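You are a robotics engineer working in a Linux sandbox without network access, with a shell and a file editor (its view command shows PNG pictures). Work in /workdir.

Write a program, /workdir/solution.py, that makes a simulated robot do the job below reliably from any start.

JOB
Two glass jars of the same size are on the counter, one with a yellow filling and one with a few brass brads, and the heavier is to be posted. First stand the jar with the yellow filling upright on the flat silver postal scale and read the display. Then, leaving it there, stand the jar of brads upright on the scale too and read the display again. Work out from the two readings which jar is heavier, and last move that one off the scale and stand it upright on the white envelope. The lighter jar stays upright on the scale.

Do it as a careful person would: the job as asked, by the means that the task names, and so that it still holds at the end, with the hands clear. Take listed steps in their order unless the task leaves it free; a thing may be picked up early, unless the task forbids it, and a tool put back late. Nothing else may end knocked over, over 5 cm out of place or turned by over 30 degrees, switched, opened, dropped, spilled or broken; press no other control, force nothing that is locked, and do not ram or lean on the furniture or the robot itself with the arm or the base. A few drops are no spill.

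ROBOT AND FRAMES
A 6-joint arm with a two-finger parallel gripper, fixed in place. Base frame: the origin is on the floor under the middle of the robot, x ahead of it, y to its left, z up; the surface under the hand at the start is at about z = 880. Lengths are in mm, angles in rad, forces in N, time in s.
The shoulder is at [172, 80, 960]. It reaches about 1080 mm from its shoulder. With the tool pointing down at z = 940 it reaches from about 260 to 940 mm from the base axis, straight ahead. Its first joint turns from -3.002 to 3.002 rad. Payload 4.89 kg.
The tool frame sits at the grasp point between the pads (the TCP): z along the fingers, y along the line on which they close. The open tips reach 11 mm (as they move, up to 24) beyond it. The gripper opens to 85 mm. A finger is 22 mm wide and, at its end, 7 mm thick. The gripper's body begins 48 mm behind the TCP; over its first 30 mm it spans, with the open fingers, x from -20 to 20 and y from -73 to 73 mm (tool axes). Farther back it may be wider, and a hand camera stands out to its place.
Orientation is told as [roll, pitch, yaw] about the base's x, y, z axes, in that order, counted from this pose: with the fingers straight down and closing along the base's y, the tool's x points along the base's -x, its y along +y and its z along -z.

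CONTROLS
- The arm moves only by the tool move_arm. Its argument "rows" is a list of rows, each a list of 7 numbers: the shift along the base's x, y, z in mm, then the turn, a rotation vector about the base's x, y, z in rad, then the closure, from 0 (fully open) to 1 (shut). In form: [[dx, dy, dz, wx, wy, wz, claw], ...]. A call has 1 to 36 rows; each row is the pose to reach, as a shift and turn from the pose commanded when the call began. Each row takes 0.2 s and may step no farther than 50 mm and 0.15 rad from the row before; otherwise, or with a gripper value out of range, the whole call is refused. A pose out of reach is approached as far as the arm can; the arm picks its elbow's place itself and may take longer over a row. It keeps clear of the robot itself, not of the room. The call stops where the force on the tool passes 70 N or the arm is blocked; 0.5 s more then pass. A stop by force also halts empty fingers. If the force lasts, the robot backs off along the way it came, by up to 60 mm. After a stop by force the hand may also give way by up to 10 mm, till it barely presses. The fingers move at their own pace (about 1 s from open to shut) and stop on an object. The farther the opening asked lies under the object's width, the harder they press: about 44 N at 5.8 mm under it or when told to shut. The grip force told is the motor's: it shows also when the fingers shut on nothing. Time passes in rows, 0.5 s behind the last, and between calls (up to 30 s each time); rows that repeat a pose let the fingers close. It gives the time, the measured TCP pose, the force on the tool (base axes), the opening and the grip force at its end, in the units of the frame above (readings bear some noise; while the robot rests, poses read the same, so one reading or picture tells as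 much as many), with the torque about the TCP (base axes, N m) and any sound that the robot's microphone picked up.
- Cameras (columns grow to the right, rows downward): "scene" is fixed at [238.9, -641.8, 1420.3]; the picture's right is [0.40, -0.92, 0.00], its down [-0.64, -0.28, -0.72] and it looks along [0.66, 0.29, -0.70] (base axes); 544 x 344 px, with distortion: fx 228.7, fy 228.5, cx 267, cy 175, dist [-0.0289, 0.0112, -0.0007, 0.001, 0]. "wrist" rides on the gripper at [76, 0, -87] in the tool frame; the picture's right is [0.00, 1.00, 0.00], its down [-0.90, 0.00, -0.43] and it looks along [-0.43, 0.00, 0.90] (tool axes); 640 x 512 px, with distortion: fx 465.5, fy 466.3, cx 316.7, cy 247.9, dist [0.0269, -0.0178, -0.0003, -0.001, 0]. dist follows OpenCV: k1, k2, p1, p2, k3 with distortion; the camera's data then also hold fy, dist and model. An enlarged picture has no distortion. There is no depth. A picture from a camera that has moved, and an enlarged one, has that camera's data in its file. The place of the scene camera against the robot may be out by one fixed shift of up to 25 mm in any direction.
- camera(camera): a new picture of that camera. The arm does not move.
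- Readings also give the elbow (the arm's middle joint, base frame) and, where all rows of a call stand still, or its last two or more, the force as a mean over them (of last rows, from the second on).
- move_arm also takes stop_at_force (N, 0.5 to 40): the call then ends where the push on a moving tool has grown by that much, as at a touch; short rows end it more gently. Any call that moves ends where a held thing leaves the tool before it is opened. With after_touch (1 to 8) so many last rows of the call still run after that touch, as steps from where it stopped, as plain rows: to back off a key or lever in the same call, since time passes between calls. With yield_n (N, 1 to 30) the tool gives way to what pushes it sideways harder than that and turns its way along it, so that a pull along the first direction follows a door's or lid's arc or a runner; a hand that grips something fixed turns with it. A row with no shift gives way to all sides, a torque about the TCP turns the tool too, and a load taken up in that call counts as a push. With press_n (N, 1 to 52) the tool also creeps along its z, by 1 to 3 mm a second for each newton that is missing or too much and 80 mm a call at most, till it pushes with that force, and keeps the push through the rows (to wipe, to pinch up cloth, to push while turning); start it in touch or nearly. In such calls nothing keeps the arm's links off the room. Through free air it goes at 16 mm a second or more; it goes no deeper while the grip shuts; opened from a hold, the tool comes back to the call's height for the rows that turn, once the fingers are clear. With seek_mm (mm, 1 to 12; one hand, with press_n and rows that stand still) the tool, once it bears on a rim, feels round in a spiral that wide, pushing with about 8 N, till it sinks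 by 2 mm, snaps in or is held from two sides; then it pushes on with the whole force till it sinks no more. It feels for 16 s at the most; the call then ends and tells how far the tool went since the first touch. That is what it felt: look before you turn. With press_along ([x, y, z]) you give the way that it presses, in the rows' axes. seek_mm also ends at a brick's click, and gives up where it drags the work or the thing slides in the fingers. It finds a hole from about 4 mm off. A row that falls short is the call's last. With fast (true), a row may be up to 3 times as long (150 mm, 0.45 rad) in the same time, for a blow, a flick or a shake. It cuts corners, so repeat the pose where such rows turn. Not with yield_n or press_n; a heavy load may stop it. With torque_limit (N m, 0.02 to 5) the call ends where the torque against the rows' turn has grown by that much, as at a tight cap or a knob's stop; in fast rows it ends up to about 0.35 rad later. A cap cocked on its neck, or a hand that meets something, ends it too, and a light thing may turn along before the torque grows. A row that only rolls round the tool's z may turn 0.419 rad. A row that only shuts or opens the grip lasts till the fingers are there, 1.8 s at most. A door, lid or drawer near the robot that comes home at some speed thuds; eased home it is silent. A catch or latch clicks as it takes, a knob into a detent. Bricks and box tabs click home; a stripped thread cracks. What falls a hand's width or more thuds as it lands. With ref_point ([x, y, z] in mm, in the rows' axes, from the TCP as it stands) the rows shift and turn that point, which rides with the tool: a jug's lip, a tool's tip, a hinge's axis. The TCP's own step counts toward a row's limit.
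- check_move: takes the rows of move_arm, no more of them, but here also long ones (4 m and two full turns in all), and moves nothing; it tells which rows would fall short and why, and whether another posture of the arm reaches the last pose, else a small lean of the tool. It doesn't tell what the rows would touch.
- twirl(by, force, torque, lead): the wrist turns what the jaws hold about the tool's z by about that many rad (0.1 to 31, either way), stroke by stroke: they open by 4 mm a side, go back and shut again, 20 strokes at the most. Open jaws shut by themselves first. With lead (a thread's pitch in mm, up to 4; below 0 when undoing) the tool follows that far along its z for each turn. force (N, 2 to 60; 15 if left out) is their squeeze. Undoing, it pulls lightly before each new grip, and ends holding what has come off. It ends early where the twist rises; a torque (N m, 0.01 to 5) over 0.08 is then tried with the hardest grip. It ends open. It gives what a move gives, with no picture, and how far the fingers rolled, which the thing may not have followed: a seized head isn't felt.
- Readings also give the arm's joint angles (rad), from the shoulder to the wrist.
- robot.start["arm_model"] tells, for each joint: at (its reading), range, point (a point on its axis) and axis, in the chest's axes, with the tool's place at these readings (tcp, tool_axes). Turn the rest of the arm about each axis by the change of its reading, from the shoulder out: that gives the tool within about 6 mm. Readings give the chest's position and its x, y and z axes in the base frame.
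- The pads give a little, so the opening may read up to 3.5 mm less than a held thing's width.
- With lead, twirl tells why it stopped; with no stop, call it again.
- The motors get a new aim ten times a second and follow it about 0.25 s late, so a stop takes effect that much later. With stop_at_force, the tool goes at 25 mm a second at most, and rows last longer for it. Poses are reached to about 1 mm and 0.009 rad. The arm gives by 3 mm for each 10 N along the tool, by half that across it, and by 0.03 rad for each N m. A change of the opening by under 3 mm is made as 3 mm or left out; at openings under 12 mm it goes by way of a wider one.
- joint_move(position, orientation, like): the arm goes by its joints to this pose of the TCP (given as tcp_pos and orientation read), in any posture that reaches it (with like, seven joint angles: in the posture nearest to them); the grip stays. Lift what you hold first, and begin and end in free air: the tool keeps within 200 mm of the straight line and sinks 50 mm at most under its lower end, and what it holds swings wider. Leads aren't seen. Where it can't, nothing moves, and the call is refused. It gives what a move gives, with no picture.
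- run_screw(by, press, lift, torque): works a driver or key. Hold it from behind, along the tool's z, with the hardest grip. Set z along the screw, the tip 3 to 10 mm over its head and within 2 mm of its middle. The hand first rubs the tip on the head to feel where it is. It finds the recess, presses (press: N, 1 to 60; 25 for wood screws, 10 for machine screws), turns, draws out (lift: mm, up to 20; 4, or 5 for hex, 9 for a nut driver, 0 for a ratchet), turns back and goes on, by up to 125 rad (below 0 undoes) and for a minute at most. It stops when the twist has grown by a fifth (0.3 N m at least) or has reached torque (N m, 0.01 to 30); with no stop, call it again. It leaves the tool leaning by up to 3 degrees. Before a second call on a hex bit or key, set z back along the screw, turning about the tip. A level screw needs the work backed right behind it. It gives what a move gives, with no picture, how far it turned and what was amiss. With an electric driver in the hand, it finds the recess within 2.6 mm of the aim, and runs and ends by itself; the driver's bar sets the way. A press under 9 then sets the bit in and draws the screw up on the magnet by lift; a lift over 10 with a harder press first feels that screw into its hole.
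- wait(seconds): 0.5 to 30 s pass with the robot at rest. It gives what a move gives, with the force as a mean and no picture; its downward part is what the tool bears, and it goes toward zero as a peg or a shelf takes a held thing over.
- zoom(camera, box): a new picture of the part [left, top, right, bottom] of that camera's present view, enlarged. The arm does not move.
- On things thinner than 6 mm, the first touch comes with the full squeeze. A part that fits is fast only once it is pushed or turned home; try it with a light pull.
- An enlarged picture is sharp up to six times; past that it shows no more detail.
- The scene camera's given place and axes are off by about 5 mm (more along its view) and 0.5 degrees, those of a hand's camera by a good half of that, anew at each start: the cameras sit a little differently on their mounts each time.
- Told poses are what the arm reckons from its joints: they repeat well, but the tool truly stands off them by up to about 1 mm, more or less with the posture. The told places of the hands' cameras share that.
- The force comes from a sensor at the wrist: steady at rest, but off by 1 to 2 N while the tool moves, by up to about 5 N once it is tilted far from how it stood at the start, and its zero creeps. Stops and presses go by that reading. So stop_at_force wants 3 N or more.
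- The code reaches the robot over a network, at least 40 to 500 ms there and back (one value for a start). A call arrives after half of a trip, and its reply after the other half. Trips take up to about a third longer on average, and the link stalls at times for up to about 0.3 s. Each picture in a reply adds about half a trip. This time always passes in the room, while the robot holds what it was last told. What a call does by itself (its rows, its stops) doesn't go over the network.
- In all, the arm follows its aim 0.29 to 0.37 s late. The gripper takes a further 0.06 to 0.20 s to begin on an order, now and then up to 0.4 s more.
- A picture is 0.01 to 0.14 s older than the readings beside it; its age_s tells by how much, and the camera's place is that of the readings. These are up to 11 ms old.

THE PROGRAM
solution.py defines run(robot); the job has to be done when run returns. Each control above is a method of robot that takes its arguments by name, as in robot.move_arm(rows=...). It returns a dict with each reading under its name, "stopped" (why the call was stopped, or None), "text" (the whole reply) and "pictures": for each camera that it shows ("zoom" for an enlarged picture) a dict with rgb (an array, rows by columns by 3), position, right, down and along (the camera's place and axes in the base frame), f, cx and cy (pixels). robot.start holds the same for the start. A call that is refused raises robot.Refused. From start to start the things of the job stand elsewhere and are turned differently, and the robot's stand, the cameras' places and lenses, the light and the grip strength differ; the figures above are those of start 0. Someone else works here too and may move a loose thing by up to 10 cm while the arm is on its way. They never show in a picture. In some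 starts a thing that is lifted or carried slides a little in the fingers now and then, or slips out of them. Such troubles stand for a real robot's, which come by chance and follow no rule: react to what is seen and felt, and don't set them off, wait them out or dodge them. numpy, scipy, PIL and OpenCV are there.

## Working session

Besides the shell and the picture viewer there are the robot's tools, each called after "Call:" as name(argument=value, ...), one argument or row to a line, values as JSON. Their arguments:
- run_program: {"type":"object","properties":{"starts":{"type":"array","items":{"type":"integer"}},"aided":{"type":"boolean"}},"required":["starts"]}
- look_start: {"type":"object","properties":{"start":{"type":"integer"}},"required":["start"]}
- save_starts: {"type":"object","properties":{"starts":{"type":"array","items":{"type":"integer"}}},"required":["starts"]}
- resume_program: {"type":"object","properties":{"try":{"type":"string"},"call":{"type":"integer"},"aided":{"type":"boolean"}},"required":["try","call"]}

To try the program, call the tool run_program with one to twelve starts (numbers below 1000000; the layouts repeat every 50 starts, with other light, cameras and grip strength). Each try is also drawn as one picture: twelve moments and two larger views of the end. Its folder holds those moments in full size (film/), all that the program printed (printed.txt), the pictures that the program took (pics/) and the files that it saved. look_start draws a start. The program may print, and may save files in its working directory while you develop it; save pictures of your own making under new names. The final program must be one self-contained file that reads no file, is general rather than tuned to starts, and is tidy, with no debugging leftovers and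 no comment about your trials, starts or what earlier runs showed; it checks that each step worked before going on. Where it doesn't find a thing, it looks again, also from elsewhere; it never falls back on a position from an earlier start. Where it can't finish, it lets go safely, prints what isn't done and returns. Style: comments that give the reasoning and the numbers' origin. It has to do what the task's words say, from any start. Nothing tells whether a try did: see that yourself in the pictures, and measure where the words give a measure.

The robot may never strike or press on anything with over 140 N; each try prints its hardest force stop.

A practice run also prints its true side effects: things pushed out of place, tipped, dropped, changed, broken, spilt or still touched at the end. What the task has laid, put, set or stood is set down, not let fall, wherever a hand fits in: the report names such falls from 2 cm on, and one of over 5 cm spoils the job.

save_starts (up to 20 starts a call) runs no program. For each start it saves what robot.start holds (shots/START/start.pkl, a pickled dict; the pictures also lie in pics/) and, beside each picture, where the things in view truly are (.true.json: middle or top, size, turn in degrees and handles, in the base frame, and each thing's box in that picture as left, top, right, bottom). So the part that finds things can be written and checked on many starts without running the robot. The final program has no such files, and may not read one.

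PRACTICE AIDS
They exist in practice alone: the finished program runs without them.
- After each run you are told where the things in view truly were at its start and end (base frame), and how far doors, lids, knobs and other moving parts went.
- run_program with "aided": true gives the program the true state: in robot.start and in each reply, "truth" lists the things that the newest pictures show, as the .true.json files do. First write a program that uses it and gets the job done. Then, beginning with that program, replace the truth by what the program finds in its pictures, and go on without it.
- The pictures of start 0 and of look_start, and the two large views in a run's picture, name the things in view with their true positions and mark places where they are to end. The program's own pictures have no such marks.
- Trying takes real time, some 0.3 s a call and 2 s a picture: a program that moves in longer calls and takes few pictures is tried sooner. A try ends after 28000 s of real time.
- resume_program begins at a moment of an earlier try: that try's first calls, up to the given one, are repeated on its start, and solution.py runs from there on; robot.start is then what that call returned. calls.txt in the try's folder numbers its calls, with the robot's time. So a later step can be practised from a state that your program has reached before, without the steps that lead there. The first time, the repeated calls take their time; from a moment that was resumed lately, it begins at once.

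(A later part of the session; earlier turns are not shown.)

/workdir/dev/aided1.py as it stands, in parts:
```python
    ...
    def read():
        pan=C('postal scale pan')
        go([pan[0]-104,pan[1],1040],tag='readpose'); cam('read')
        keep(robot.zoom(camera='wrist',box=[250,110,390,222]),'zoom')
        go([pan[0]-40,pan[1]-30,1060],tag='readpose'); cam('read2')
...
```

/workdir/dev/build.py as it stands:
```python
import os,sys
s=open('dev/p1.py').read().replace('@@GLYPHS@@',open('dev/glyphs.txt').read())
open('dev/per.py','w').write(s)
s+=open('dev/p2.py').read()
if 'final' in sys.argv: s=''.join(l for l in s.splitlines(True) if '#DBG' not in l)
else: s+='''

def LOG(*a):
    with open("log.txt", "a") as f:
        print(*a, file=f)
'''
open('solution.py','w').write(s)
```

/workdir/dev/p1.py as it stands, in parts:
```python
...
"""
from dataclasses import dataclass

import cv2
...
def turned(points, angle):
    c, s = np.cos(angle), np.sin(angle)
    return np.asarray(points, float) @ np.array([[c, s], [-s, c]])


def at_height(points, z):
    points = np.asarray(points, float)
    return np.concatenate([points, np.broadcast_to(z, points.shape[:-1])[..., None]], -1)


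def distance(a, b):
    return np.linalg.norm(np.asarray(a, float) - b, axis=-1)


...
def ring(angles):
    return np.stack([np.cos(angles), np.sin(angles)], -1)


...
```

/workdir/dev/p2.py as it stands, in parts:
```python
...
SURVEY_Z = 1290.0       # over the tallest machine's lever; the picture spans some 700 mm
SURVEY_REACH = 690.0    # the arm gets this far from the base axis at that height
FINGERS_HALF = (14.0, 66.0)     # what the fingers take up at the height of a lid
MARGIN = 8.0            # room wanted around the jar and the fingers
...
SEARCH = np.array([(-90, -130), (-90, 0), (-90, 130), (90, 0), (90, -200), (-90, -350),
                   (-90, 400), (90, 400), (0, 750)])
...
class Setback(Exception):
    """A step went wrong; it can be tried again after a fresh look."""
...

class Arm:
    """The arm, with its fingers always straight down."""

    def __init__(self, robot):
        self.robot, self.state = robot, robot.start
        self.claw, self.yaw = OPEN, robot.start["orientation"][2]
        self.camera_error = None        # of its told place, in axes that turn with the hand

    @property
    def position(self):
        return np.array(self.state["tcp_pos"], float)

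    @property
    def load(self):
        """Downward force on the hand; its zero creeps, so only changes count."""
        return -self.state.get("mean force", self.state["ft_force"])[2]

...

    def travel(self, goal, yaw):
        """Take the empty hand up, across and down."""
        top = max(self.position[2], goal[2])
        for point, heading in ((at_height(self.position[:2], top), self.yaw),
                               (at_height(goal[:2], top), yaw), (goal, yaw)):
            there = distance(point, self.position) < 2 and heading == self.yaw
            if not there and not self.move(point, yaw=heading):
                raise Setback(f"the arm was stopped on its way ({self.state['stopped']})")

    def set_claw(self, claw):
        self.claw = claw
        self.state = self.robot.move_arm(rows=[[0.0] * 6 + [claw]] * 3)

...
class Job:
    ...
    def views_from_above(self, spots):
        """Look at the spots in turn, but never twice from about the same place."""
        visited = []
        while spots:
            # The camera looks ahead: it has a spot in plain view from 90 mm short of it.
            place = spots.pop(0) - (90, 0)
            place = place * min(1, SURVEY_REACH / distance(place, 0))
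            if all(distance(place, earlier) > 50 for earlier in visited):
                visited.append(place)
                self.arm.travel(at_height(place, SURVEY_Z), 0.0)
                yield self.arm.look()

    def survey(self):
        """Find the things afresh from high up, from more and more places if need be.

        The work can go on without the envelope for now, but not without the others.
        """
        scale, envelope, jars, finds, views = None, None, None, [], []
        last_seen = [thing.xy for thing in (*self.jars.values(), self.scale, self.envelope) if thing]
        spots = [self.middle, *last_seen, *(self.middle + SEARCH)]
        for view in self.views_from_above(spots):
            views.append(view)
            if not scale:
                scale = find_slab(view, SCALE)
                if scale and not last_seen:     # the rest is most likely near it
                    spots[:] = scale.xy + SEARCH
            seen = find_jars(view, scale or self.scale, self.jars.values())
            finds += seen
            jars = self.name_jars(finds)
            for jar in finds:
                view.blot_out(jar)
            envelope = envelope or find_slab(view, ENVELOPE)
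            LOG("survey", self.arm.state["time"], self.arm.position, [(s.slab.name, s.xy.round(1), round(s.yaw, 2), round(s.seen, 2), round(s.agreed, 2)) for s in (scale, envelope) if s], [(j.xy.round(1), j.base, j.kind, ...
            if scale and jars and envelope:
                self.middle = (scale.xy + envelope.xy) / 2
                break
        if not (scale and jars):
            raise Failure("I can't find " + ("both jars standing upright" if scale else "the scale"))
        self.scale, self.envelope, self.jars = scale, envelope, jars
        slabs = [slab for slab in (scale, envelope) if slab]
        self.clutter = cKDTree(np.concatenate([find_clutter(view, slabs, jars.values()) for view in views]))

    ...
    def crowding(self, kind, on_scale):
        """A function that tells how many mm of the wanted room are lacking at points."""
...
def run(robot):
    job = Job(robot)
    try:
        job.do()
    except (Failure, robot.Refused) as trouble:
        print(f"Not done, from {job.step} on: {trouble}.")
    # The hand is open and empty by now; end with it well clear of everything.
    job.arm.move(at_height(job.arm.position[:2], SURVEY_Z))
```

```bash
cd /workdir; cat runs/020_start1242/pics/000_scene.json; echo; ls runs/020_start1242/film; sed -n 34,46p runs/020_start1242/calls.txt; for f in 039 042 046 050 054 056; do python -c "
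import json;d=json.load(open('runs/020_start1242/pics/${f}_wrist.json'));print('$f',d['position'])"; done; ls shots | wc -l; python - <<'E'
import pickle,glob,numpy as np
for n in range(50):
    try: s=pickle.load(open(f'/workdir/shots/{n}/start.pkl','rb'))
    except Exception as e: print(n,e); continue
    print(n, np.round(s['pictures']['scene']['position']), np.round(s['tcp_pos']), np.round(s['elbow']), np.round(s['arm_model']['joints'][0]['point']) if 'joints' in s['arm_model'] else list(s['arm_model'])[:6])
E
```

```text
{"position": [411.8, -493.3, 1575.1], "right": [0.4946, -0.8691, 0.0], "down": [-0.7646, -0.4351, -0.4755], "along": [0.4133, 0.2352, -0.8797], "f": 198.3, "cx": 267.0, "cy": 175.0, "fy": 198.1, "dist": [-0.0289, 0.0112, -0.0007, 0.001, 0], "model": "radial", "age_s": 0.108}
00_0s.png
01_19s.png
02_31s.png
03_50s.png
04_63s.png
05_79s.png
06_91s.png
07_119s.png
08_136s.png
09_163s.png
10_185s.png
11_210s.png
34 76.4 s camera
35 77.9 s move_arm
36 79.4 s move_arm
37 79.8 s camera
38 82.5 s move_arm
39 84.6 s move_arm
40 85.0 s camera
41 88.3 s move_arm
42 88.6 s camera
43 91.3 s move_arm
44 93.7 s move_arm
45 94.0 s camera
46 99.3 s move_arm
039 [361.9, -514.9, 1377.0]
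042 [455.7, -326.3, 1376.8]
046 [405.5, -345.3, 1127.7]
050 [466.4, -375.4, 1147.0]
054 [361.6, -513.9, 1376.9]
056 [456.0, -326.9, 1377.6]
50
0 [ 239. -642. 1420.] [ 433. -291. 1147.] [  43.   35. 1383.] ['at', 'range', 'point', 'axis', 'slides', 'tcp']
1 [ 414. -496. 1415.] [ 541. -146. 1123.] [  58.   10. 1385.] ['at', 'range', 'point', 'axis', 'slides', 'tcp']
2 [  70. -653. 1580.] [ 573. -232. 1090.] [ 110.  -30. 1381.] ['at', 'range', 'point', 'axis', 'slides', 'tcp']
3 [ 232. -638. 1418.] [ 543. -138. 1125.] [  57.   10. 1385.] ['at', 'range', 'point', 'axis', 'slides', 'tcp']
4 [ 395. -498. 1412.] [ 213. -433. 1155.] [  65.   52. 1382.] ['at', 'range', 'point', 'axis', 'slides', 'tcp']
5 [  56. -631. 1420.] [ 491.  -32. 1162.] [ -12.   37. 1377.] ['at', 'range', 'point', 'axis', 'slides', 'tcp']
6 [ 389. -644. 1575.] [  18. -566. 1154.] [  48.  -59. 1381.] ['at', 'range', 'point', 'axis', 'slides', 'tcp']
7 [ 394. -495. 1413.] [ 254. -547. 1101.] [  75.  -73. 1378.] ['at', 'range', 'point', 'axis', 'slides', 'tcp']
8 [ 238. -500. 1418.] [ 540. -150. 1194.] [  61.    8. 1385.] ['at', 'range', 'point', 'axis', 'slides', 'tcp']
9 [ 414. -495. 1416.] [ 556.  -69. 1138.] [  54.   10. 1385.] ['at', 'range', 'point', 'axis', 'slides', 'tcp']
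10 [ 405. -493. 1573.] [ 560.  -17. 1171.] [  54.    9. 1385.] ['at', 'range', 'point', 'axis', 'slides', 'tcp']
11 [ 397. -642. 1413.] [ 335. -502. 1134.] [  84.  -60. 1380.] ['at', 'range', 'point', 'axis', 'slides', 'tcp']
12 [ 404. -505. 1572.] [ 371. -418. 1174.] [  71.   -9. 1385.] ['at', 'range', 'point', 'axis', 'slides', 'tcp']
13 [ 395. -641. 1414.] [ 268. -514. 1110.] [  74.  -46. 1382.] ['at', 'range', 'point', 'axis', 'slides', 'tcp']
14 [ 233. -641. 1416.] [ 356. -400. 1088.] [  63.   11. 1385.] ['at', 'range', 'point', 'axis', 'slides', 'tcp']
15 [ 391. -639. 1415.] [ 234. -449. 1168.] [  64.   29. 1384.] ['at', 'range', 'point', 'axis', 'slides', 'tcp']
16 [  62. -635. 1419.] [ 325. -353. 1133.] [  43.   69. 1379.] ['at', 'range', 'point', 'axis', 'slides', 'tcp']
17 [  66. -640. 1419.] [ 513. -226. 1148.] [  62.    8. 1385.] ['at', 'range', 'point', 'axis', 'slides', 'tcp']
18 [  72. -644. 1584.] [ 550. -108. 1148.] [  56.   10. 1385.] ['at', 'range', 'point', 'axis', 'slides', 'tcp']
19 [  67. -638. 1581.] [ 476. -392. 1136.] [ 100.  -49. 1380.] ['at', 'range', 'point', 'axis', 'slides', 'tcp']
20 [ 238. -504. 1578.] [ 483. -284. 1193.] [  68.    2. 1385.] ['at', 'range', 'point', 'axis', 'slides', 'tcp']
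21 [ 394. -497. 1572.] [  32. -514. 1148.] [  65.   -7. 1385.] ['at', 'range', 'point', 'axis', 'slides', 'tcp']
22 [  72. -651. 1582.] [ 524.   35. 1178.] [  17.   17. 1383.] ['at', 'range', 'point', 'axis', 'slides', 'tcp']
23 [ 236. -493. 1418.] [ 536. -165. 1126.] [  58.   10. 1385.] ['at', 'range', 'point', 'axis', 'slides', 'tcp']
24 [ 414. -497. 1576.] [ 501. -211. 1169.] [  49.   19. 1384.] ['at', 'range', 'point', 'axis', 'slides', 'tcp']
25 [  66. -634. 1423.] [ 560.  -35. 1182.] [  55.    9. 1385.] ['at', 'range', 'point', 'axis', 'slides', 'tcp']
26 [ 415. -643. 1417.] [ 536. -243. 1155.] [  84.  -12. 1384.] ['at', 'range', 'point', 'axis', 'slides', 'tcp']
27 [ 219. -635. 1416.] [  92. -562. 1088.] [  56.  -58. 1381.] ['at', 'range', 'point', 'axis', 'slides', 'tcp']
28 [ 235. -636. 1420.] [ 279. -346. 1172.] [  43.  102. 1372.] ['at', 'range', 'point', 'axis', 'slides', 'tcp']
29 [ 237. -645. 1418.] [ 424. -179. 1107.] [ -11.   82. 1371.] ['at', 'range', 'point', 'axis', 'slides', 'tcp']
30 [ 224. -640. 1414.] [ 190. -493. 1140.] [  67.    0. 1385.] ['at', 'range', 'point', 'axis', 'slides', 'tcp']
31 [ 236. -638. 1420.] [ 516.  -18. 1162.] [  10.   25. 1381.] ['at', 'range', 'point', 'axis', 'slides', 'tcp']
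32 [  73. -498. 1584.] [ 468. -174. 1098.] [  14.   49. 1380.] ['at', 'range', 'point', 'axis', 'slides', 'tcp']
33 [  66. -644. 1578.] [ 517.  -84. 1146.] [  22.   27. 1382.] ['at', 'range', 'point', 'axis', 'slides', 'tcp']
34 [ 238. -638. 1422.] [ 383. -314. 1137.] [  37.   58. 1381.] ['at', 'range', 'point', 'axis', 'slides', 'tcp']
35 [  74. -654. 1426.] [ 518. -213. 1174.] [  62.    8. 1385.] ['at', 'range', 'point', 'axis', 'slides', 'tcp']
36 [ 238. -649. 1418.] [ 544. -243. 1087.] [  92.  -19. 1383.] ['at', 'range', 'point', 'axis', 'slides', 'tcp']
37 [ 240. -495. 1420.] [ 545.  -60. 1183.] [  45.   14. 1385.] ['at', 'range', 'point', 'axis', 'slides', 'tcp']
38 [ 410. -496. 1414.] [ 555.  -77. 1092.] [  58.    9. 1385.] ['at', 'range', 'point', 'axis', 'slides', 'tcp']
39 [ 238. -646. 1579.] [ 552.    2. 1167.] [  45.   12. 1385.] ['at', 'range', 'point', 'axis', 'slides', 'tcp']
40 [ 396. -500. 1572.] [  27. -497. 1125.] [  70.    8. 1385.] ['at', 'range', 'point', 'axis', 'slides', 'tcp']
41 [ 391. -644. 1414.] [ 201. -501. 1159.] [  67.  -11. 1385.] ['at', 'range', 'point', 'axis', 'slides', 'tcp']
42 [ 392. -641. 1414.] [  43. -454. 1098.] [  85.   50. 1381.] ['at', 'range', 'point', 'axis', 'slides', 'tcp']
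43 [ 401.  477. 1423.] [ 413. -482. 1120.] [ 102.  -80. 1375.] ['at', 'range', 'point', 'axis', 'slides', 'tcp']
44 [  74. -498. 1425.] [ 564.  -71. 1098.] [  64.    6. 1385.] ['at', 'range', 'point', 'axis', 'slides', 'tcp']
45 [ 414.  483. 1422.] [ 571. -179. 1104.] [  93.  -13. 1384.] ['at', 'range', 'point', 'axis', 'slides', 'tcp']
46 [ 406. -501. 1572.] [ 175. -481. 1162.] [  68.   16. 1385.] ['at', 'range', 'point', 'axis', 'slides', 'tcp']
47 [  50. -637. 1575.] [ 551. -106. 1139.] [  56.   10. 1385.] ['at', 'range', 'point', 'axis', 'slides', 'tcp']
48 [  58. -644. 1414.] [  44. -549. 1095.] [  55.  -44. 1383.] ['at', 'range', 'point', 'axis', 'slides', 'tcp']
49 [  65. -639. 1579.] [ 509. -331. 1139.] [  97.  -33. 1382.] ['at', 'range', 'point', 'axis', 'slides', 'tcp']
```

```bash
cd /workdir; python - <<'E'
import pickle,pprint
s=pickle.load(open('/workdir/shots/42/start.pkl','rb'))
print([k for k in s]); pprint.pprint(s['arm_model'],width=160); print(s['text'][:1500])
E
```

```text
['stopped', 'text', 'time', 'tcp_pos', 'orientation', 'ft_force', 'wrist_torque', 'finger_gap', 'finger_force', 'joint angles', 'elbow', 'chest position', 'chest axes', 'pictures', 'arm_model']
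{'at': [-1.90852, -0.13142, 0.0, 1.80851, 1.67761, 1.57045, -1.90887],
 'axis': [[0.0, 0.0, 1.0],
          [0.9435, -0.3314, 0.0],
          [0.0, 0.0, 0.0],
          [0.9435, -0.3314, 0.0],
          [-0.9435, 0.3314, 0.0],
          [0.3314, 0.9435, -0.0005],
          [0.0001, -0.0006, -1.0]],
 'point': [[60.0, 0.0, 0.0],
           [190.2, -45.7, 0.0],
           [190.2, -45.7, 0.0],
           [85.1, 50.2, 421.3],
           [-44.1, -317.5, 379.7],
           [75.7, -359.6, 379.7],
           [42.6, -454.0, 279.8]],
 'range': [[-2.96706, 2.96706], [-1.65806, 1.95477], [0.0, 0.0], [0.03491, 2.86234], [-1.15192, 4.76475], [-2.96706, 2.96706], [-3.05433, 3.05433]],
 'slides': [False, False, False, False, False, False, False],
 'tcp': [42.6, -454.1, 137.7],
 'tool_axes': [[-1.0, -0.0004, -0.0001], [-0.0004, 1.0, -0.0006], [0.0001, -0.0006, -1.0]]}
time: 0.0
tcp_pos: [42.6, -454.2, 1097.7]
orientation: [0.0, 0.0, 0.0]
ft_force: [0.0, 0.0, 0.0]
wrist_torque: [0.0, 0.0, 0.0]
finger_gap: 85.2
finger_force: 0.1
joint angles: [-1.909, -0.131, 0.0, 1.808, 1.677, 1.571, -1.909]
elbow: [85.0, 50.1, 1381.0]
chest position: [-0.1, 0.1, 959.9]
chest axes: [[1.0, 0.0004, 0.0], [-0.0004, 1.0, 0.0], [0.0, 0.0, 1.0]]
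```

```bash
cd /workdir; cp solution.py dev/final_v20.py; cp dev/p1.py dev/p1_v20.py; cp dev/p2.py dev/p2_v20.py
cat > dev/t_arm.py <<'E'
import pickle,glob,json,numpy as np
def chain(t):
    rel=t[:2]-(60,0); r=np.sqrt(rel@rel-134**2); a=np.arctan2(rel[1],rel[0])-np.arctan2(134,r)
    d=np.array([np.cos(a),np.sin(a),0]); l=np.array([-np.sin(a),np.cos(a),0]); up=np.array([0,0,1.])
    w2=t+242*up; k=w2-100*d; w1=k-127*l
    h=w2[2]-960; s=np.hypot(r-100,h); e=np.arctan2(h,r-100)+np.arccos(np.clip((425**2+s*s-392**2)/(2*425*s),-1,1))
    el=np.array([60,0,960])+7*l+425*(np.cos(e)*d+np.sin(e)*up)
    return np.array([t,w2,k,w1,el])
def gap(t,c):
    ch=chain(np.array(t,float)); return min(np.linalg.norm(np.linspace(a,b,20)-c,axis=1).min() for a,b in zip(ch,ch[1:]))
if __name__=='__main__':
    err=[];g=[]
    for n in range(50):
        s=pickle.load(open(f'/workdir/shots/{n}/start.pkl','rb')); P=np.array(s['arm_model']['point'])+s['chest position']
        ch=chain(np.array(s['tcp_pos'])); err.append([np.linalg.norm(ch[4]-P[3]),np.linalg.norm(ch[3]-P[4]),np.linalg.norm(ch[2]-P[5]),np.linalg.norm(P[0]-(60,0,960))])
        g.append(gap(s['tcp_pos'],s['pictures']['scene']['position']))
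    print('model error',np.max(err,0).round(1)); print('gap at the start',np.sort(np.round(g))[:12])
    for d in sorted(glob.glob('runs/020_*')+glob.glob('runs/019_*')):
        c=json.load(open(d+'/pics/000_scene.json'))['position']; T=[]
        for f in sorted(glob.glob(d+'/pics/*_wrist.json')):
            j=json.load(open(f)); x=-0.9*np.array(j['down'])-0.43*np.array(j['along']); x[2]=0; x/=np.linalg.norm(x)
            T.append(np.array(j['position'])-76*x-(0,0,87))
        hi=[gap(t,c) for t in T if t[2]>1250]; lo=[gap(t,c) for t in T[1:] if t[2]<1250]
        way=[]
        for a,b in zip(T,T[1:]):
            z=max(a[2],b[2]); p=[a,np.r_[a[:2],z],np.r_[b[:2],z],b]
            way+=[gap(q,c) for u,v in zip(p,p[1:]) for q in np.linspace(u,v,10)]
        print(d,np.round(c),'high %.0f low %.0f way %.0f'%(min(hi),min(lo),min(way)))
E
python dev/t_arm.py; grep -n "DBG" dev/p2.py | cut -c1-200; cat dev/lg.sh
```

```text
model error [0.9 0.9 0.9 0.4]
gap at the start [123. 154. 157. 161. 170. 182. 189. 193. 238. 247. 270. 284.]
runs/019_start1040 [ 394. -506. 1573.] high 41 low 311 way 41
runs/019_start129 [ 238. -645. 1419.] high 250 low 273 way 220
runs/019_start231 [  58. -632. 1420.] high 312 low 317 way 272
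runs/019_start333 [ 230. -636. 1418.] high 220 low 240 way 178
runs/019_start434 [  74. -502. 1424.] high 249 low 280 way 239
runs/019_start535 [ 234. -644. 1576.] high 227 low 389 way 227
runs/019_start636 [  73. -507. 1425.] high 235 low 269 way 228
runs/019_start737 [ 235. -643. 1417.] high 292 low 309 way 218
runs/019_start838 [ 226. -492. 1574.] high 53 low 314 way 53
runs/019_start939 [  72. -649. 1582.] high 317 low 455 way 317
runs/020_start1141 [  68. -651. 1418.] high 316 low 340 way 300
runs/020_start1242 [ 412. -493. 1575.] high 45 low 297 way 43
runs/020_start1343 [ 400. -490. 1573.] high 56 low 310 way 54
runs/020_start1444 [ 412. -493. 1415.] high 88 low 184 way 88
runs/020_start1545 [ 390. -639. 1416.] high 236 low 277 way 213
runs/020_start1646 [  61. -635. 1579.] high 297 low 423 way 279
runs/020_start1747 [  68. -647. 1418.] high 331 low 362 way 256
runs/020_start1848 [  58. -632. 1420.] high 292 low 312 way 266
runs/020_start1949 [ 233. -634. 1421.] high 251 low 270 way 214
runs/020_start2015 [  71. -653. 1421.] high 345 low 372 way 287
runs/020_start2117 [ 407. -494. 1573.] high 49 low 321 way 48
runs/020_start2228 [  56. -654. 1573.] high 349 low 462 way 176
181:            LOG("survey", self.arm.state["time"], self.arm.position, [(s.slab.name, s.xy.round(1), round(s.yaw, 2), round(s.seen, 2), round(s.agreed, 2)) for s in (scale, envelope) if s], [(j.xy.r
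198:        LOG("sight", self.arm.state["time"], round(yaw, 2), kind, jar.xy.round(1), [(j.xy.round(1), j.base, j.kind, round(float(j.score), 2), round(j.radius, 1)) for j in finds])  #DBG
222:        LOG("camera error", self.arm.camera_error.round(1), lids)  #DBG
235:        LOG("confirm", round(fit.seen, 2), round(fit.agreed, 2), (fit.xy - self.scale.xy).round(1), round(fit.yaw - self.scale.yaw, 3), button_in_view, tare_contrast(view, fit))  #DBG
247:            LOG("read", grams)  #DBG
322:        LOG("shift", arm.state["time"], arm.position, round(arm.load - self.least_load, 2), arm.state["finger_gap"], (arm.state["stopped"] or "")[:40])  #DBG
365:            LOG("EDGE", overlap, arm.position, xy, arm.state["finger_gap"])  #DBG
380:                LOG("lower", arm.position, arm.load, (arm.state["stopped"] or "")[:50])  #DBG
421:                LOG("SETBACK", setback)  #DBG
#!/bin/bash
sed -E "s/array\(//g; s/np\.float(64|32)\(([-0-9.e]+)\)/\2/g; s/\]\)/]/g; s/ +/ /g; s/ jar//g; s/'//g; s/envelope/env/g" $1/log.txt
```

```bash
cd /workdir; python - <<'E'
def rep(path, a, b):
    s=open(path).read(); assert s.count(a)==1,(a,s.count(a)); open(path,'w').write(s.replace(a,b))
P='dev/p2.py'
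rep('dev/p1.py','from dataclasses import dataclass\n','from contextlib import suppress\nfrom dataclasses import dataclass\n')
rep(P,'''FINGERS_HALF = (14.0, 66.0)''','''CAMERA_ROOM = 125.0     # a link's radius 60, a camera's body 40, the error in its place 25
FINGERS_HALF = (14.0, 66.0)''')
rep(P,'''class Arm:
    """The arm, with its fingers always straight down."""

    def __init__(self, robot):
        self.robot, self.state = robot, robot.start
''','''def skeleton(tcp):
    """Corners of the arm's middle line, from the TCP to the elbow, with the fingers down.

    The lengths are those in robot.start["arm_model"].
    """
    shoulder, upper_arm, forearm = np.array([60.0, 0.0, 960.0]), 425.0, 392.0
    aside, ahead, above = 134.0, 100.0, 242.0       # the three offsets of the wrist
    x, y, z = np.moveaxis(tcp - shoulder, -1, 0)
    reach = np.sqrt(np.maximum(x * x + y * y - aside ** 2, 1))
    heading = np.arctan2(y, x) - np.arctan2(aside, reach)
    forward, left = (at_height(ring(heading + turn), 0.0) for turn in (0, np.pi / 2))
    span = np.hypot(reach - ahead, z + above)
    bend = np.arccos(np.clip((upper_arm ** 2 + span ** 2 - forearm ** 2) / (2 * upper_arm * span), -1, 1))
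    slope = ring(np.arctan2(z + above, reach - ahead) + bend)
    elbow = shoulder + upper_arm * at_height(slope[..., :1] * forward[..., :2], slope[..., 1])
    wrist = tcp + (0, 0, above)
    return np.array([tcp, wrist, wrist - ahead * forward, wrist - ahead * forward - aside * left, elbow])


class Arm:
    """The arm, with its fingers always straight down."""

    def __init__(self, robot):
        self.robot, self.state = robot, robot.start
        self.scene_camera = np.array(robot.start["pictures"]["scene"]["position"], float)
''')
s=open(P).read()
a=s.index('    def travel(self, goal, yaw):'); b=s.index('    def set_claw')
s=s[:a]+'''    def crowding(self, points):
        """How many mm of room the arm lacks, to the scene camera or its own base, at these TCPs."""
        corners = skeleton(points)
        links = distance(np.linspace(corners[:-1], corners[1:], 7), self.scene_camera).min((0, 1))
        # The hand's own camera, 87 mm up, stands out 40 mm farther than a link.
        gap = np.minimum(links, distance(points + (0, 0, 87), self.scene_camera) - 40)
        return np.maximum(np.maximum(CAMERA_ROOM - gap, 330 - distance(points[..., :2], 0)), 0)

    def travel(self, goal, yaw):
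        """Take the empty hand to the goal, as high as the scene camera lets it.

        It rises or sinks right at the lower end if it can. If not, it does so a little toward
        the other end or the base: over ground that the arm has to pass anyway.
        """
        start = self.position
        low, high = sorted((start, goal), key=lambda end: end[2])
        shafts = (np.linspace(1, 0.5, 16)[:, None, None] * np.linspace(low, high, 21))[..., :2].reshape(-1, 2)
        ways = np.array(np.broadcast_arrays(start, at_height(shafts, start[2]), at_height(shafts, goal[2]), goal))
        lack = self.crowding(np.linspace(ways[:-1], ways[1:], 12)).mean(0)
        cost = (distance(ways[:-1], ways[1:]) * (1 + lack)).sum(0) + 2 * distance(shafts, low[:2])
        early = yaw if high is start else self.yaw      # the hand turns on the higher level
        LOG("travel", start.round(), ways[1, cost.argmin()].round(), goal.round(), round(yaw, 2), lack[:, cost.argmin()].round(1))  #DBG
        for point, heading in zip(ways[1:, cost.argmin()], (early, early, yaw)):
            there = distance(point, self.position) < 2 and heading == self.yaw
            if not there and not self.move(point, yaw=heading):
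                raise Setback(f"the arm was stopped on its way ({self.state['stopped']})")

    def viewpoint(self, spot):
        """A high place and a yaw from which the hand's camera sees the spot.

        It looks ahead, and has a spot in plain view from 90 mm short of it. Where the scene
        camera is in the way, the hand stays on the near side of it and looks across.
        """
        choices = []
        for short in range(90, 331, 60):
            for yaw in np.radians([0, -45, 45, -90, 90]):
                place = spot - turned((short, 0), yaw)
                choices.append((at_height(place * min(1, SURVEY_REACH / distance(place, 0)), SURVEY_Z), yaw))
        straight_ahead = (400, 0, SURVEY_Z)
        return min(choices, key=lambda choice: self.crowding(np.linspace(straight_ahead, choice[0], 20)).max())

'''+s[b:]
a=s.index('        visited = []\n        while spots:'); b=s.index('    def survey(self):')
s=s[:a]+'''        visited = []
        while spots:
            place, yaw = self.arm.viewpoint(spots.pop(0))
            if all(distance(place, earlier) > 50 or yaw != its_yaw for earlier, its_yaw in visited):
                visited.append((place, yaw))
                self.arm.travel(place, yaw)
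                yield self.arm.look()

'''+s[b:]
open(P,'w').write(s)
rep(P,'never twice from about the same place."""','never take about the same picture twice."""')
rep(P,'''    job.arm.move(at_height(job.arm.position[:2], SURVEY_Z))
''','''    with suppress(Setback):
        job.arm.travel(*job.arm.viewpoint(job.middle))
''')
E
python dev/build.py
cat > dev/t_route.py <<'E'
# kinematic dry run of the empty-hand moves, for every layout and every camera place
import sys,pickle,json,glob,time,numpy as np
sys.path[:0]=['/workdir','/workdir/dev']
import solution as S
from t_arm import gap,chain
S.LOG=lambda *a:None
class Fake:
    def __init__(s,start): s.start=start
def dry(start,cam,scale,env,jars,verbose=False):
    st=dict(start); st['pictures']={'scene':{'position':cam}}
    arm=S.Arm(Fake(st)); path=[arm.position]; 
    def move(p,yaw=None):
        arm.yaw=yaw; arm.state=dict(arm.state,tcp_pos=np.array(p)); path.append(np.array(p)); return True
    arm.move=move; mid=(scale+env)/2; views=[]
    def look(spot):
        p,y=arm.viewpoint(np.array(spot,float)); arm.travel(p,y); views.append((np.round(spot),p[:2].round(),round(np.degrees(y))))
    look(scale)
    for o in S.SEARCH[:3]: look(scale+o)
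    for j in (*jars,scale+(53,18),scale+(-17,-18),env):
        arm.travel(np.r_[j,1015 if len(views)<6 else 1033],0.); look(mid); 
    for j in (*jars,env): look(j)
    for o in S.SEARCH[3:]: look(mid+o)
    for o,h in (((0, 0), 142), ((60, -30), 162), ((30, 30), 162), ((0, -40), 190)): arm.travel(np.r_[scale+(-86,0)+o,898+h],0.)
    look(mid)
    g=min(gap(q,cam) for u,v in zip(path,path[1:]) for q in np.linspace(u,v,8))
    lows=[(np.linalg.norm(u-v),u.round(),v.round()) for u,v in zip(path,path[1:]) if max(u[2],v[2])<1035]
    if verbose:
        for v in views: print('   ',v)
        for l in lows: print('  low',l)
    return g,gap(path[0],cam),max([l[0] for l in lows],default=0),min(np.linalg.norm(p[:2]) for p in path)
def truth(n):
    T={}
    for f in glob.glob(f'/workdir/shots/{n}/**/*.true.json',recursive=True):
        d=json.load(open(f)); d=d if isinstance(d,list) else d.get('things',d)
        for t in d:
            if 'middle' in t: T[t['name']]=np.array(t['middle'][:2])
    return T
if __name__=='__main__':
    cams=[np.array([x,y,z],float) for x in (65,235,400) for y in (-497,-642) for z in (1414,1575)]
    t0=time.time()
    for n in range(0,50,7):
        s=pickle.load(open(f'/workdir/shots/{n}/start.pkl','rb')); T=truth(n)
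        sc=T['postal scale']; r=[dry(s,c,sc,T['envelope'],[sc+(-20,-165),sc+(-150,-165)]) for c in cams]
        print(n,sc,' '.join('%d(%d)/%d'%x[:3] for x in r),'min radius %d'%min(x[3] for x in r))
    print(time.time()-t0)
    dry(s,cams[8],sc,T['envelope'],[sc+(-20,-165),sc+(-150,-165)],True)
E
cat dev/data.py | head -30; python dev/t_route.py
```

```text
import pickle,glob,json,numpy as np,cv2
def load(pat):
    out=[]
    for f in sorted(glob.glob(pat)):
        p=pickle.load(open(f,'rb')); p['file']=f; out.append(p)
    return out
def shots(cam,rng=range(50)):
    out=[]
    for s in rng:
        p=pickle.load(open(f'shots/{s}/start.pkl','rb'))['pictures'][cam]; T={}
        for c in('scene','wrist'):
            for t in json.load(open(f'shots/{s}/pics/000_{c}.true.json'))['things']:
                t['c']=np.array(t.get('centre',t.get('top'))); T[t['name']]=t
        p['known']=T; p['file']=f'shots/{s}/{cam}'; out.append(p)
    return out
def sheet(ims,cols,w,out='dev/a.png',labels=None):
    L=[];h=int(w*ims[0].shape[0]/ims[0].shape[1])
    for i,im in enumerate(ims):
        if im.ndim==2: im=np.dstack([im]*3)
        im=cv2.resize(np.ascontiguousarray(im[:,:,::-1]).astype(np.uint8),(w,h),interpolation=cv2.INTER_AREA)
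        if labels: cv2.putText(im,str(labels[i]),(2,11),0,0.38,(0,160,0),1)
        L.append(im)
    while len(L)%cols: L.append(L[0]*0)
    cv2.imwrite(out,np.vstack([np.hstack(L[i:i+cols]) for i in range(0,len(L),cols)]))
def lab(p): 
    a=p['file'].split('/'); return a[1].replace('_start','s')+' '+a[-1][:7]
def pics(run,cam='wrist'):
    out=[]
    for f in sorted(glob.glob(f'{run}/pics/*_{cam}.json')):
        p=json.load(open(f)); p['rgb']=cv2.imread(f[:-4]+'png')[:,:,::-1].copy(); p['file']=f; out.append(p)Traceback (most recent call last):
  File "/workdir/dev/t_route.py", line 43, in <module>
    sc=T['postal scale']; r=[dry(s,c,sc,T['envelope'],[sc+(-20,-165),sc+(-150,-165)]) for c in cams]
       ~^^^^^^^^^^^^^^^^
KeyError: 'postal scale'
```

```bash
cd /workdir; python - <<'E'
s=open('dev/t_route.py').read()
s=s.replace("if 'middle' in t: T[t['name']]=np.array(t['middle'][:2])","T[t['name']]=np.array(t.get('centre',t.get('top'))[:2])")
s=s.replace("sc=T['postal scale'];","sc=T['postal scale'] if 'postal scale' in T else T['bell jar']+(20,165);")
open('dev/t_route.py','w').write(s)
E
python dev/t_route.py
```

```text
0 [ 570. -245.] 133(298)/0 135(350)/0 179(414)/0 141(453)/0 129(217)/201 116(285)/142 158(360)/0 133(405)/0 127(209)/225 127(279)/177 160(353)/73 124(398)/26 min radius 368
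7 [ 520. -295.] 95(95)/0 119(240)/0 153(201)/0 169(299)/0 72(72)/239 113(232)/236 120(120)/81 124(251)/69 139(166)/284 124(276)/222 151(188)/172 126(290)/117 min radius 337
14 [ 570. -295.] 130(216)/0 128(316)/0 157(331)/0 136(403)/0 126(170)/224 123(286)/222 130(283)/67 127(365)/59 135(135)/266 124(267)/226 144(259)/152 125(347)/110 min radius 330
21 [ 520. -295.] 35(35)/0 125(186)/0 134(134)/0 139(227)/0 130(189)/219 87(263)/186 136(241)/0 125(303)/0 134(346)/214 125(392)/207 160(390)/118 124(431)/42 min radius 333
28 [ 620. -295.] 146(229)/0 149(280)/0 192(365)/0 158(399)/0 126(157)/184 124(225)/38 177(299)/0 125(339)/0 129(193)/276 124(251)/245 129(319)/116 124(357)/107 min radius 390
35 [ 570. -295.] 155(382)/0 153(416)/0 170(494)/0 130(519)/0 126(281)/236 90(323)/191 136(415)/0 128(445)/0 127(254)/237 124(300)/202 158(398)/127 124(429)/42 min radius 366
42 [ 570. -345.] 88(88)/0 128(240)/0 158(203)/0 137(301)/0 105(209)/293 111(306)/104 134(278)/122 124(357)/104 128(359)/320 124(422)/268 142(410)/186 125(467)/157 min radius 334
49 [ 620. -295.] 149(322)/0 151(374)/0 194(418)/0 160(460)/0 129(199)/163 126(276)/38 179(328)/0 126(380)/0 126(173)/256 128(258)/263 129(313)/100 124(367)/90 min radius 409
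52.595162868499756
    (array([ 620., -295.]), array([ 530., -295.]), 0)
    (array([ 530., -425.]), array([ 530., -335.]), -90)
    (array([ 530., -295.]), array([ 440., -295.]), 0)
    (array([ 530., -165.]), array([ 440., -165.]), 0)
    (array([ 608., -458.]), array([ 545., -394.]), -45)
    (array([ 608., -458.]), array([ 545., -394.]), -45)
    (array([ 608., -458.]), array([ 545., -394.]), -45)
    (array([ 608., -458.]), array([ 545., -394.]), -45)
    (array([ 608., -458.]), array([ 545., -394.]), -45)
    (array([ 600., -460.]), array([ 536., -396.]), -45)
    (array([ 470., -460.]), array([ 470., -310.]), -90)
    (array([ 597., -620.]), array([ 569., -391.]), -90)
    (array([ 698., -458.]), array([ 552., -415.]), 0)
    (array([ 698., -658.]), array([ 558., -406.]), -90)
    (array([ 518., -808.]), array([ 157., -672.]), 0)
    (array([518., -58.]), array([428., -58.]), 0)
    (array([698., -58.]), array([608., -58.]), 0)
    (array([608., 292.]), array([518., 292.]), 0)
    (array([ 608., -458.]), array([ 545., -394.]), -45)
  low (np.float64(117.45876936184884), array([ 544., -357., 1015.]), array([ 600., -460., 1015.]))
  low (np.float64(114.00379164302291), array([ 600., -460., 1015.]), array([ 519., -380., 1015.]))
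  low (np.float64(95.9393591644608), array([ 505., -371., 1015.]), array([ 470., -460., 1015.]))
  low (np.float64(95.9393591644608), array([ 470., -460., 1015.]), array([ 505., -371., 1015.]))
  low (np.float64(256.68980656953045), array([ 511., -378., 1033.]), array([ 597., -620., 1033.]))
  low (np.float64(256.68980656953045), array([ 597., -620., 1033.]), array([ 511., -378., 1033.]))
```

```bash
cd /workdir; python - <<'E'
s=open('dev/t_route.py').read()
s=s.replace("        for l in lows: print('  low',l)","        for u,v in zip(path,path[1:]):\n            m=min(gap(q,cam) for q in np.linspace(u,v,12))\n            if m<118: print('  tight',u.round(),v.round(),round(m))")
open('dev/t_route.py','w').write(s)
E
cat > dev/t_route2.py <<'E'
from t_route import *
for n,c in ((21,(235,-497,1575)),(42,(235,-497,1414)),(42,(235,-497,1575))):
    s=pickle.load(open(f'/workdir/shots/{n}/start.pkl','rb')); T=truth(n); sc=T['postal scale'] if 'postal scale' in T else T['bell jar']+(20,165)
    print(n,c); dry(s,np.array(c,float),sc,T['envelope'],[sc+(-20,-165),sc+(-150,-165)],True)
E
python dev/t_route2.py | sed 's/array//g'
```

```text
21 (235, -497, 1575)
    (([ 520., -295.]), ([ 430., -295.]), 0)
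    (([ 430., -425.]), ([ 340., -425.]), 0)
    (([ 430., -295.]), ([ 340., -295.]), 0)
    (([ 430., -165.]), ([ 340., -165.]), 0)
    (([ 510., -444.]), ([ 447., -380.]), -45)
    (([ 510., -444.]), ([ 447., -380.]), -45)
    (([ 510., -444.]), ([ 447., -380.]), -45)
    (([ 510., -444.]), ([ 447., -380.]), -45)
    (([ 510., -444.]), ([ 447., -380.]), -45)
    (([ 500., -460.]), ([ 436., -396.]), -45)
    (([ 370., -460.]), ([ 306., -396.]), -45)
    (([ 501., -592.]), ([ 501., -442.]), -90)
    (([ 600., -444.]), ([ 510., -444.]), 0)
    (([ 600., -644.]), ([ 533., -438.]), -90)
    (([ 420., -794.]), ([ 420., -464.]), -90)
    (([420., -44.]), ([330., -44.]), 0)
    (([600., -44.]), ([510., -44.]), 0)
    (([510., 306.]), ([420., 306.]), 0)
    (([ 510., -444.]), ([ 447., -380.]), -45)
  tight [ 434. -405. 1290.] [ 420. -464. 1290.] 88
  tight [ 420. -464. 1290.] [ 407. -400. 1290.] 88
42 (235, -497, 1414)
    (([ 570., -345.]), ([ 480., -345.]), 0)
    (([ 480., -475.]), ([ 416., -411.]), -45)
    (([ 480., -345.]), ([ 390., -345.]), 0)
    (([ 480., -215.]), ([ 390., -215.]), 0)
    (([ 529., -513.]), ([ 465., -449.]), -45)
    (([ 529., -513.]), ([ 465., -449.]), -45)
    (([ 529., -513.]), ([ 465., -449.]), -45)
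    (([ 529., -513.]), ([ 465., -449.]), -45)
    (([ 529., -513.]), ([ 465., -449.]), -45)
    (([ 550., -510.]), ([ 486., -446.]), -45)
    (([ 420., -510.]), ([ 420., -420.]), -90)
    (([ 488., -681.]), ([ 488., -471.]), -90)
    (([ 619., -513.]), ([ 495., -480.]), 0)
    (([ 619., -713.]), ([ 486., -489.]), -90)
    (([ 439., -863.]), ([ 439., -533.]), -90)
    (([ 439., -113.]), ([ 349., -113.]), 0)
    (([ 619., -113.]), ([ 529., -113.]), 0)
    (([529., 237.]), ([439., 237.]), 0)
    (([ 529., -513.]), ([ 465., -449.]), -45)
  tight [ 445. -496. 1290.] [ 439. -533. 1290.] 106
  tight [ 439. -533. 1290.] [ 430. -491. 1290.] 106
42 (235, -497, 1575)
    (([ 570., -345.]), ([ 480., -345.]), 0)
    (([ 480., -475.]), ([ 480., -385.]), -90)
    (([ 480., -345.]), ([ 390., -345.]), 0)
    (([ 480., -215.]), ([ 390., -215.]), 0)
    (([ 529., -513.]), ([ 529., -423.]), -90)
    (([ 529., -513.]), ([ 529., -423.]), -90)
    (([ 529., -513.]), ([ 529., -423.]), -90)
    (([ 529., -513.]), ([ 529., -423.]), -90)
    (([ 529., -513.]), ([ 529., -423.]), -90)
    (([ 550., -510.]), ([ 548., -419.]), -90)
    (([ 420., -510.]), ([ 314., -404.]), -45)
    (([ 488., -681.]), ([ 488., -411.]), -90)
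    (([ 619., -513.]), ([ 536., -434.]), -45)
    (([ 619., -713.]), ([ 510., -464.]), -90)
    (([ 439., -863.]), ([  86., -685.]), 0)
    (([ 439., -113.]), ([ 349., -113.]), 0)
    (([ 619., -113.]), ([ 529., -113.]), 0)
    (([529., 237.]), ([439., 237.]), 0)
    (([ 529., -513.]), ([ 529., -423.]), -90)
  tight [ 510. -464. 1290.] [ 148. -312. 1290.] 111
```

```bash
cd /workdir; sed -i 's/for short in range(90, 331, 60):/for short in range(90, 451, 60):/' dev/p2.py; python dev/build.py; python dev/t_route.py | head -9; python - <<'E'
import time,pickle,numpy as np,sys
sys.path.insert(0,'/workdir'); import solution as S
S.LOG=lambda *a:None
class F: start=pickle.load(open('/workdir/shots/4/start.pkl','rb'))
a=S.Arm(F); a.move=lambda *p,**k:True
t=time.process_time(); v=a.viewpoint(np.array([520.,-460])); print(time.process_time()-t); t=time.process_time(); a.travel(*v); print(time.process_time()-t)
E
```

```text
0 [ 570. -245.] 133(298)/0 135(350)/0 179(414)/0 141(453)/0 129(217)/201 128(285)/142 158(360)/0 133(405)/0 127(209)/225 127(279)/177 160(353)/73 124(398)/26 min radius 368
7 [ 520. -295.] 95(95)/0 119(240)/0 153(201)/0 169(299)/0 72(72)/239 124(232)/236 120(120)/81 124(251)/69 139(166)/284 124(276)/222 151(188)/172 126(290)/117 min radius 337
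14 [ 570. -295.] 130(216)/0 128(316)/0 157(331)/0 136(403)/0 126(170)/224 127(286)/222 130(283)/67 127(365)/59 135(135)/266 124(267)/226 144(259)/152 125(347)/110 min radius 330
21 [ 520. -295.] 35(35)/0 125(186)/0 134(134)/0 139(227)/0 130(189)/219 127(263)/186 136(241)/0 125(303)/0 134(346)/214 125(392)/207 160(390)/118 124(431)/42 min radius 333
28 [ 620. -295.] 146(229)/0 149(280)/0 192(365)/0 158(399)/0 126(157)/184 126(225)/38 177(299)/0 125(339)/0 129(193)/276 124(251)/245 129(319)/116 124(357)/107 min radius 390
35 [ 570. -295.] 155(382)/0 153(416)/0 170(494)/0 130(519)/0 126(281)/236 126(323)/191 136(415)/0 128(445)/0 127(254)/237 124(300)/202 158(398)/127 124(429)/42 min radius 366
42 [ 570. -345.] 88(88)/0 128(240)/0 158(203)/0 137(301)/0 128(209)/293 122(306)/104 134(278)/122 124(357)/104 128(359)/320 124(422)/268 142(410)/186 125(467)/157 min radius 334
49 [ 620. -295.] 149(322)/0 151(374)/0 194(418)/0 160(460)/0 129(199)/163 126(276)/38 179(328)/0 126(380)/0 126(173)/256 128(258)/263 129(313)/100 124(367)/90 min radius 409
51.04842281341553
0.0061431719999999745
0.026373939999999985
```

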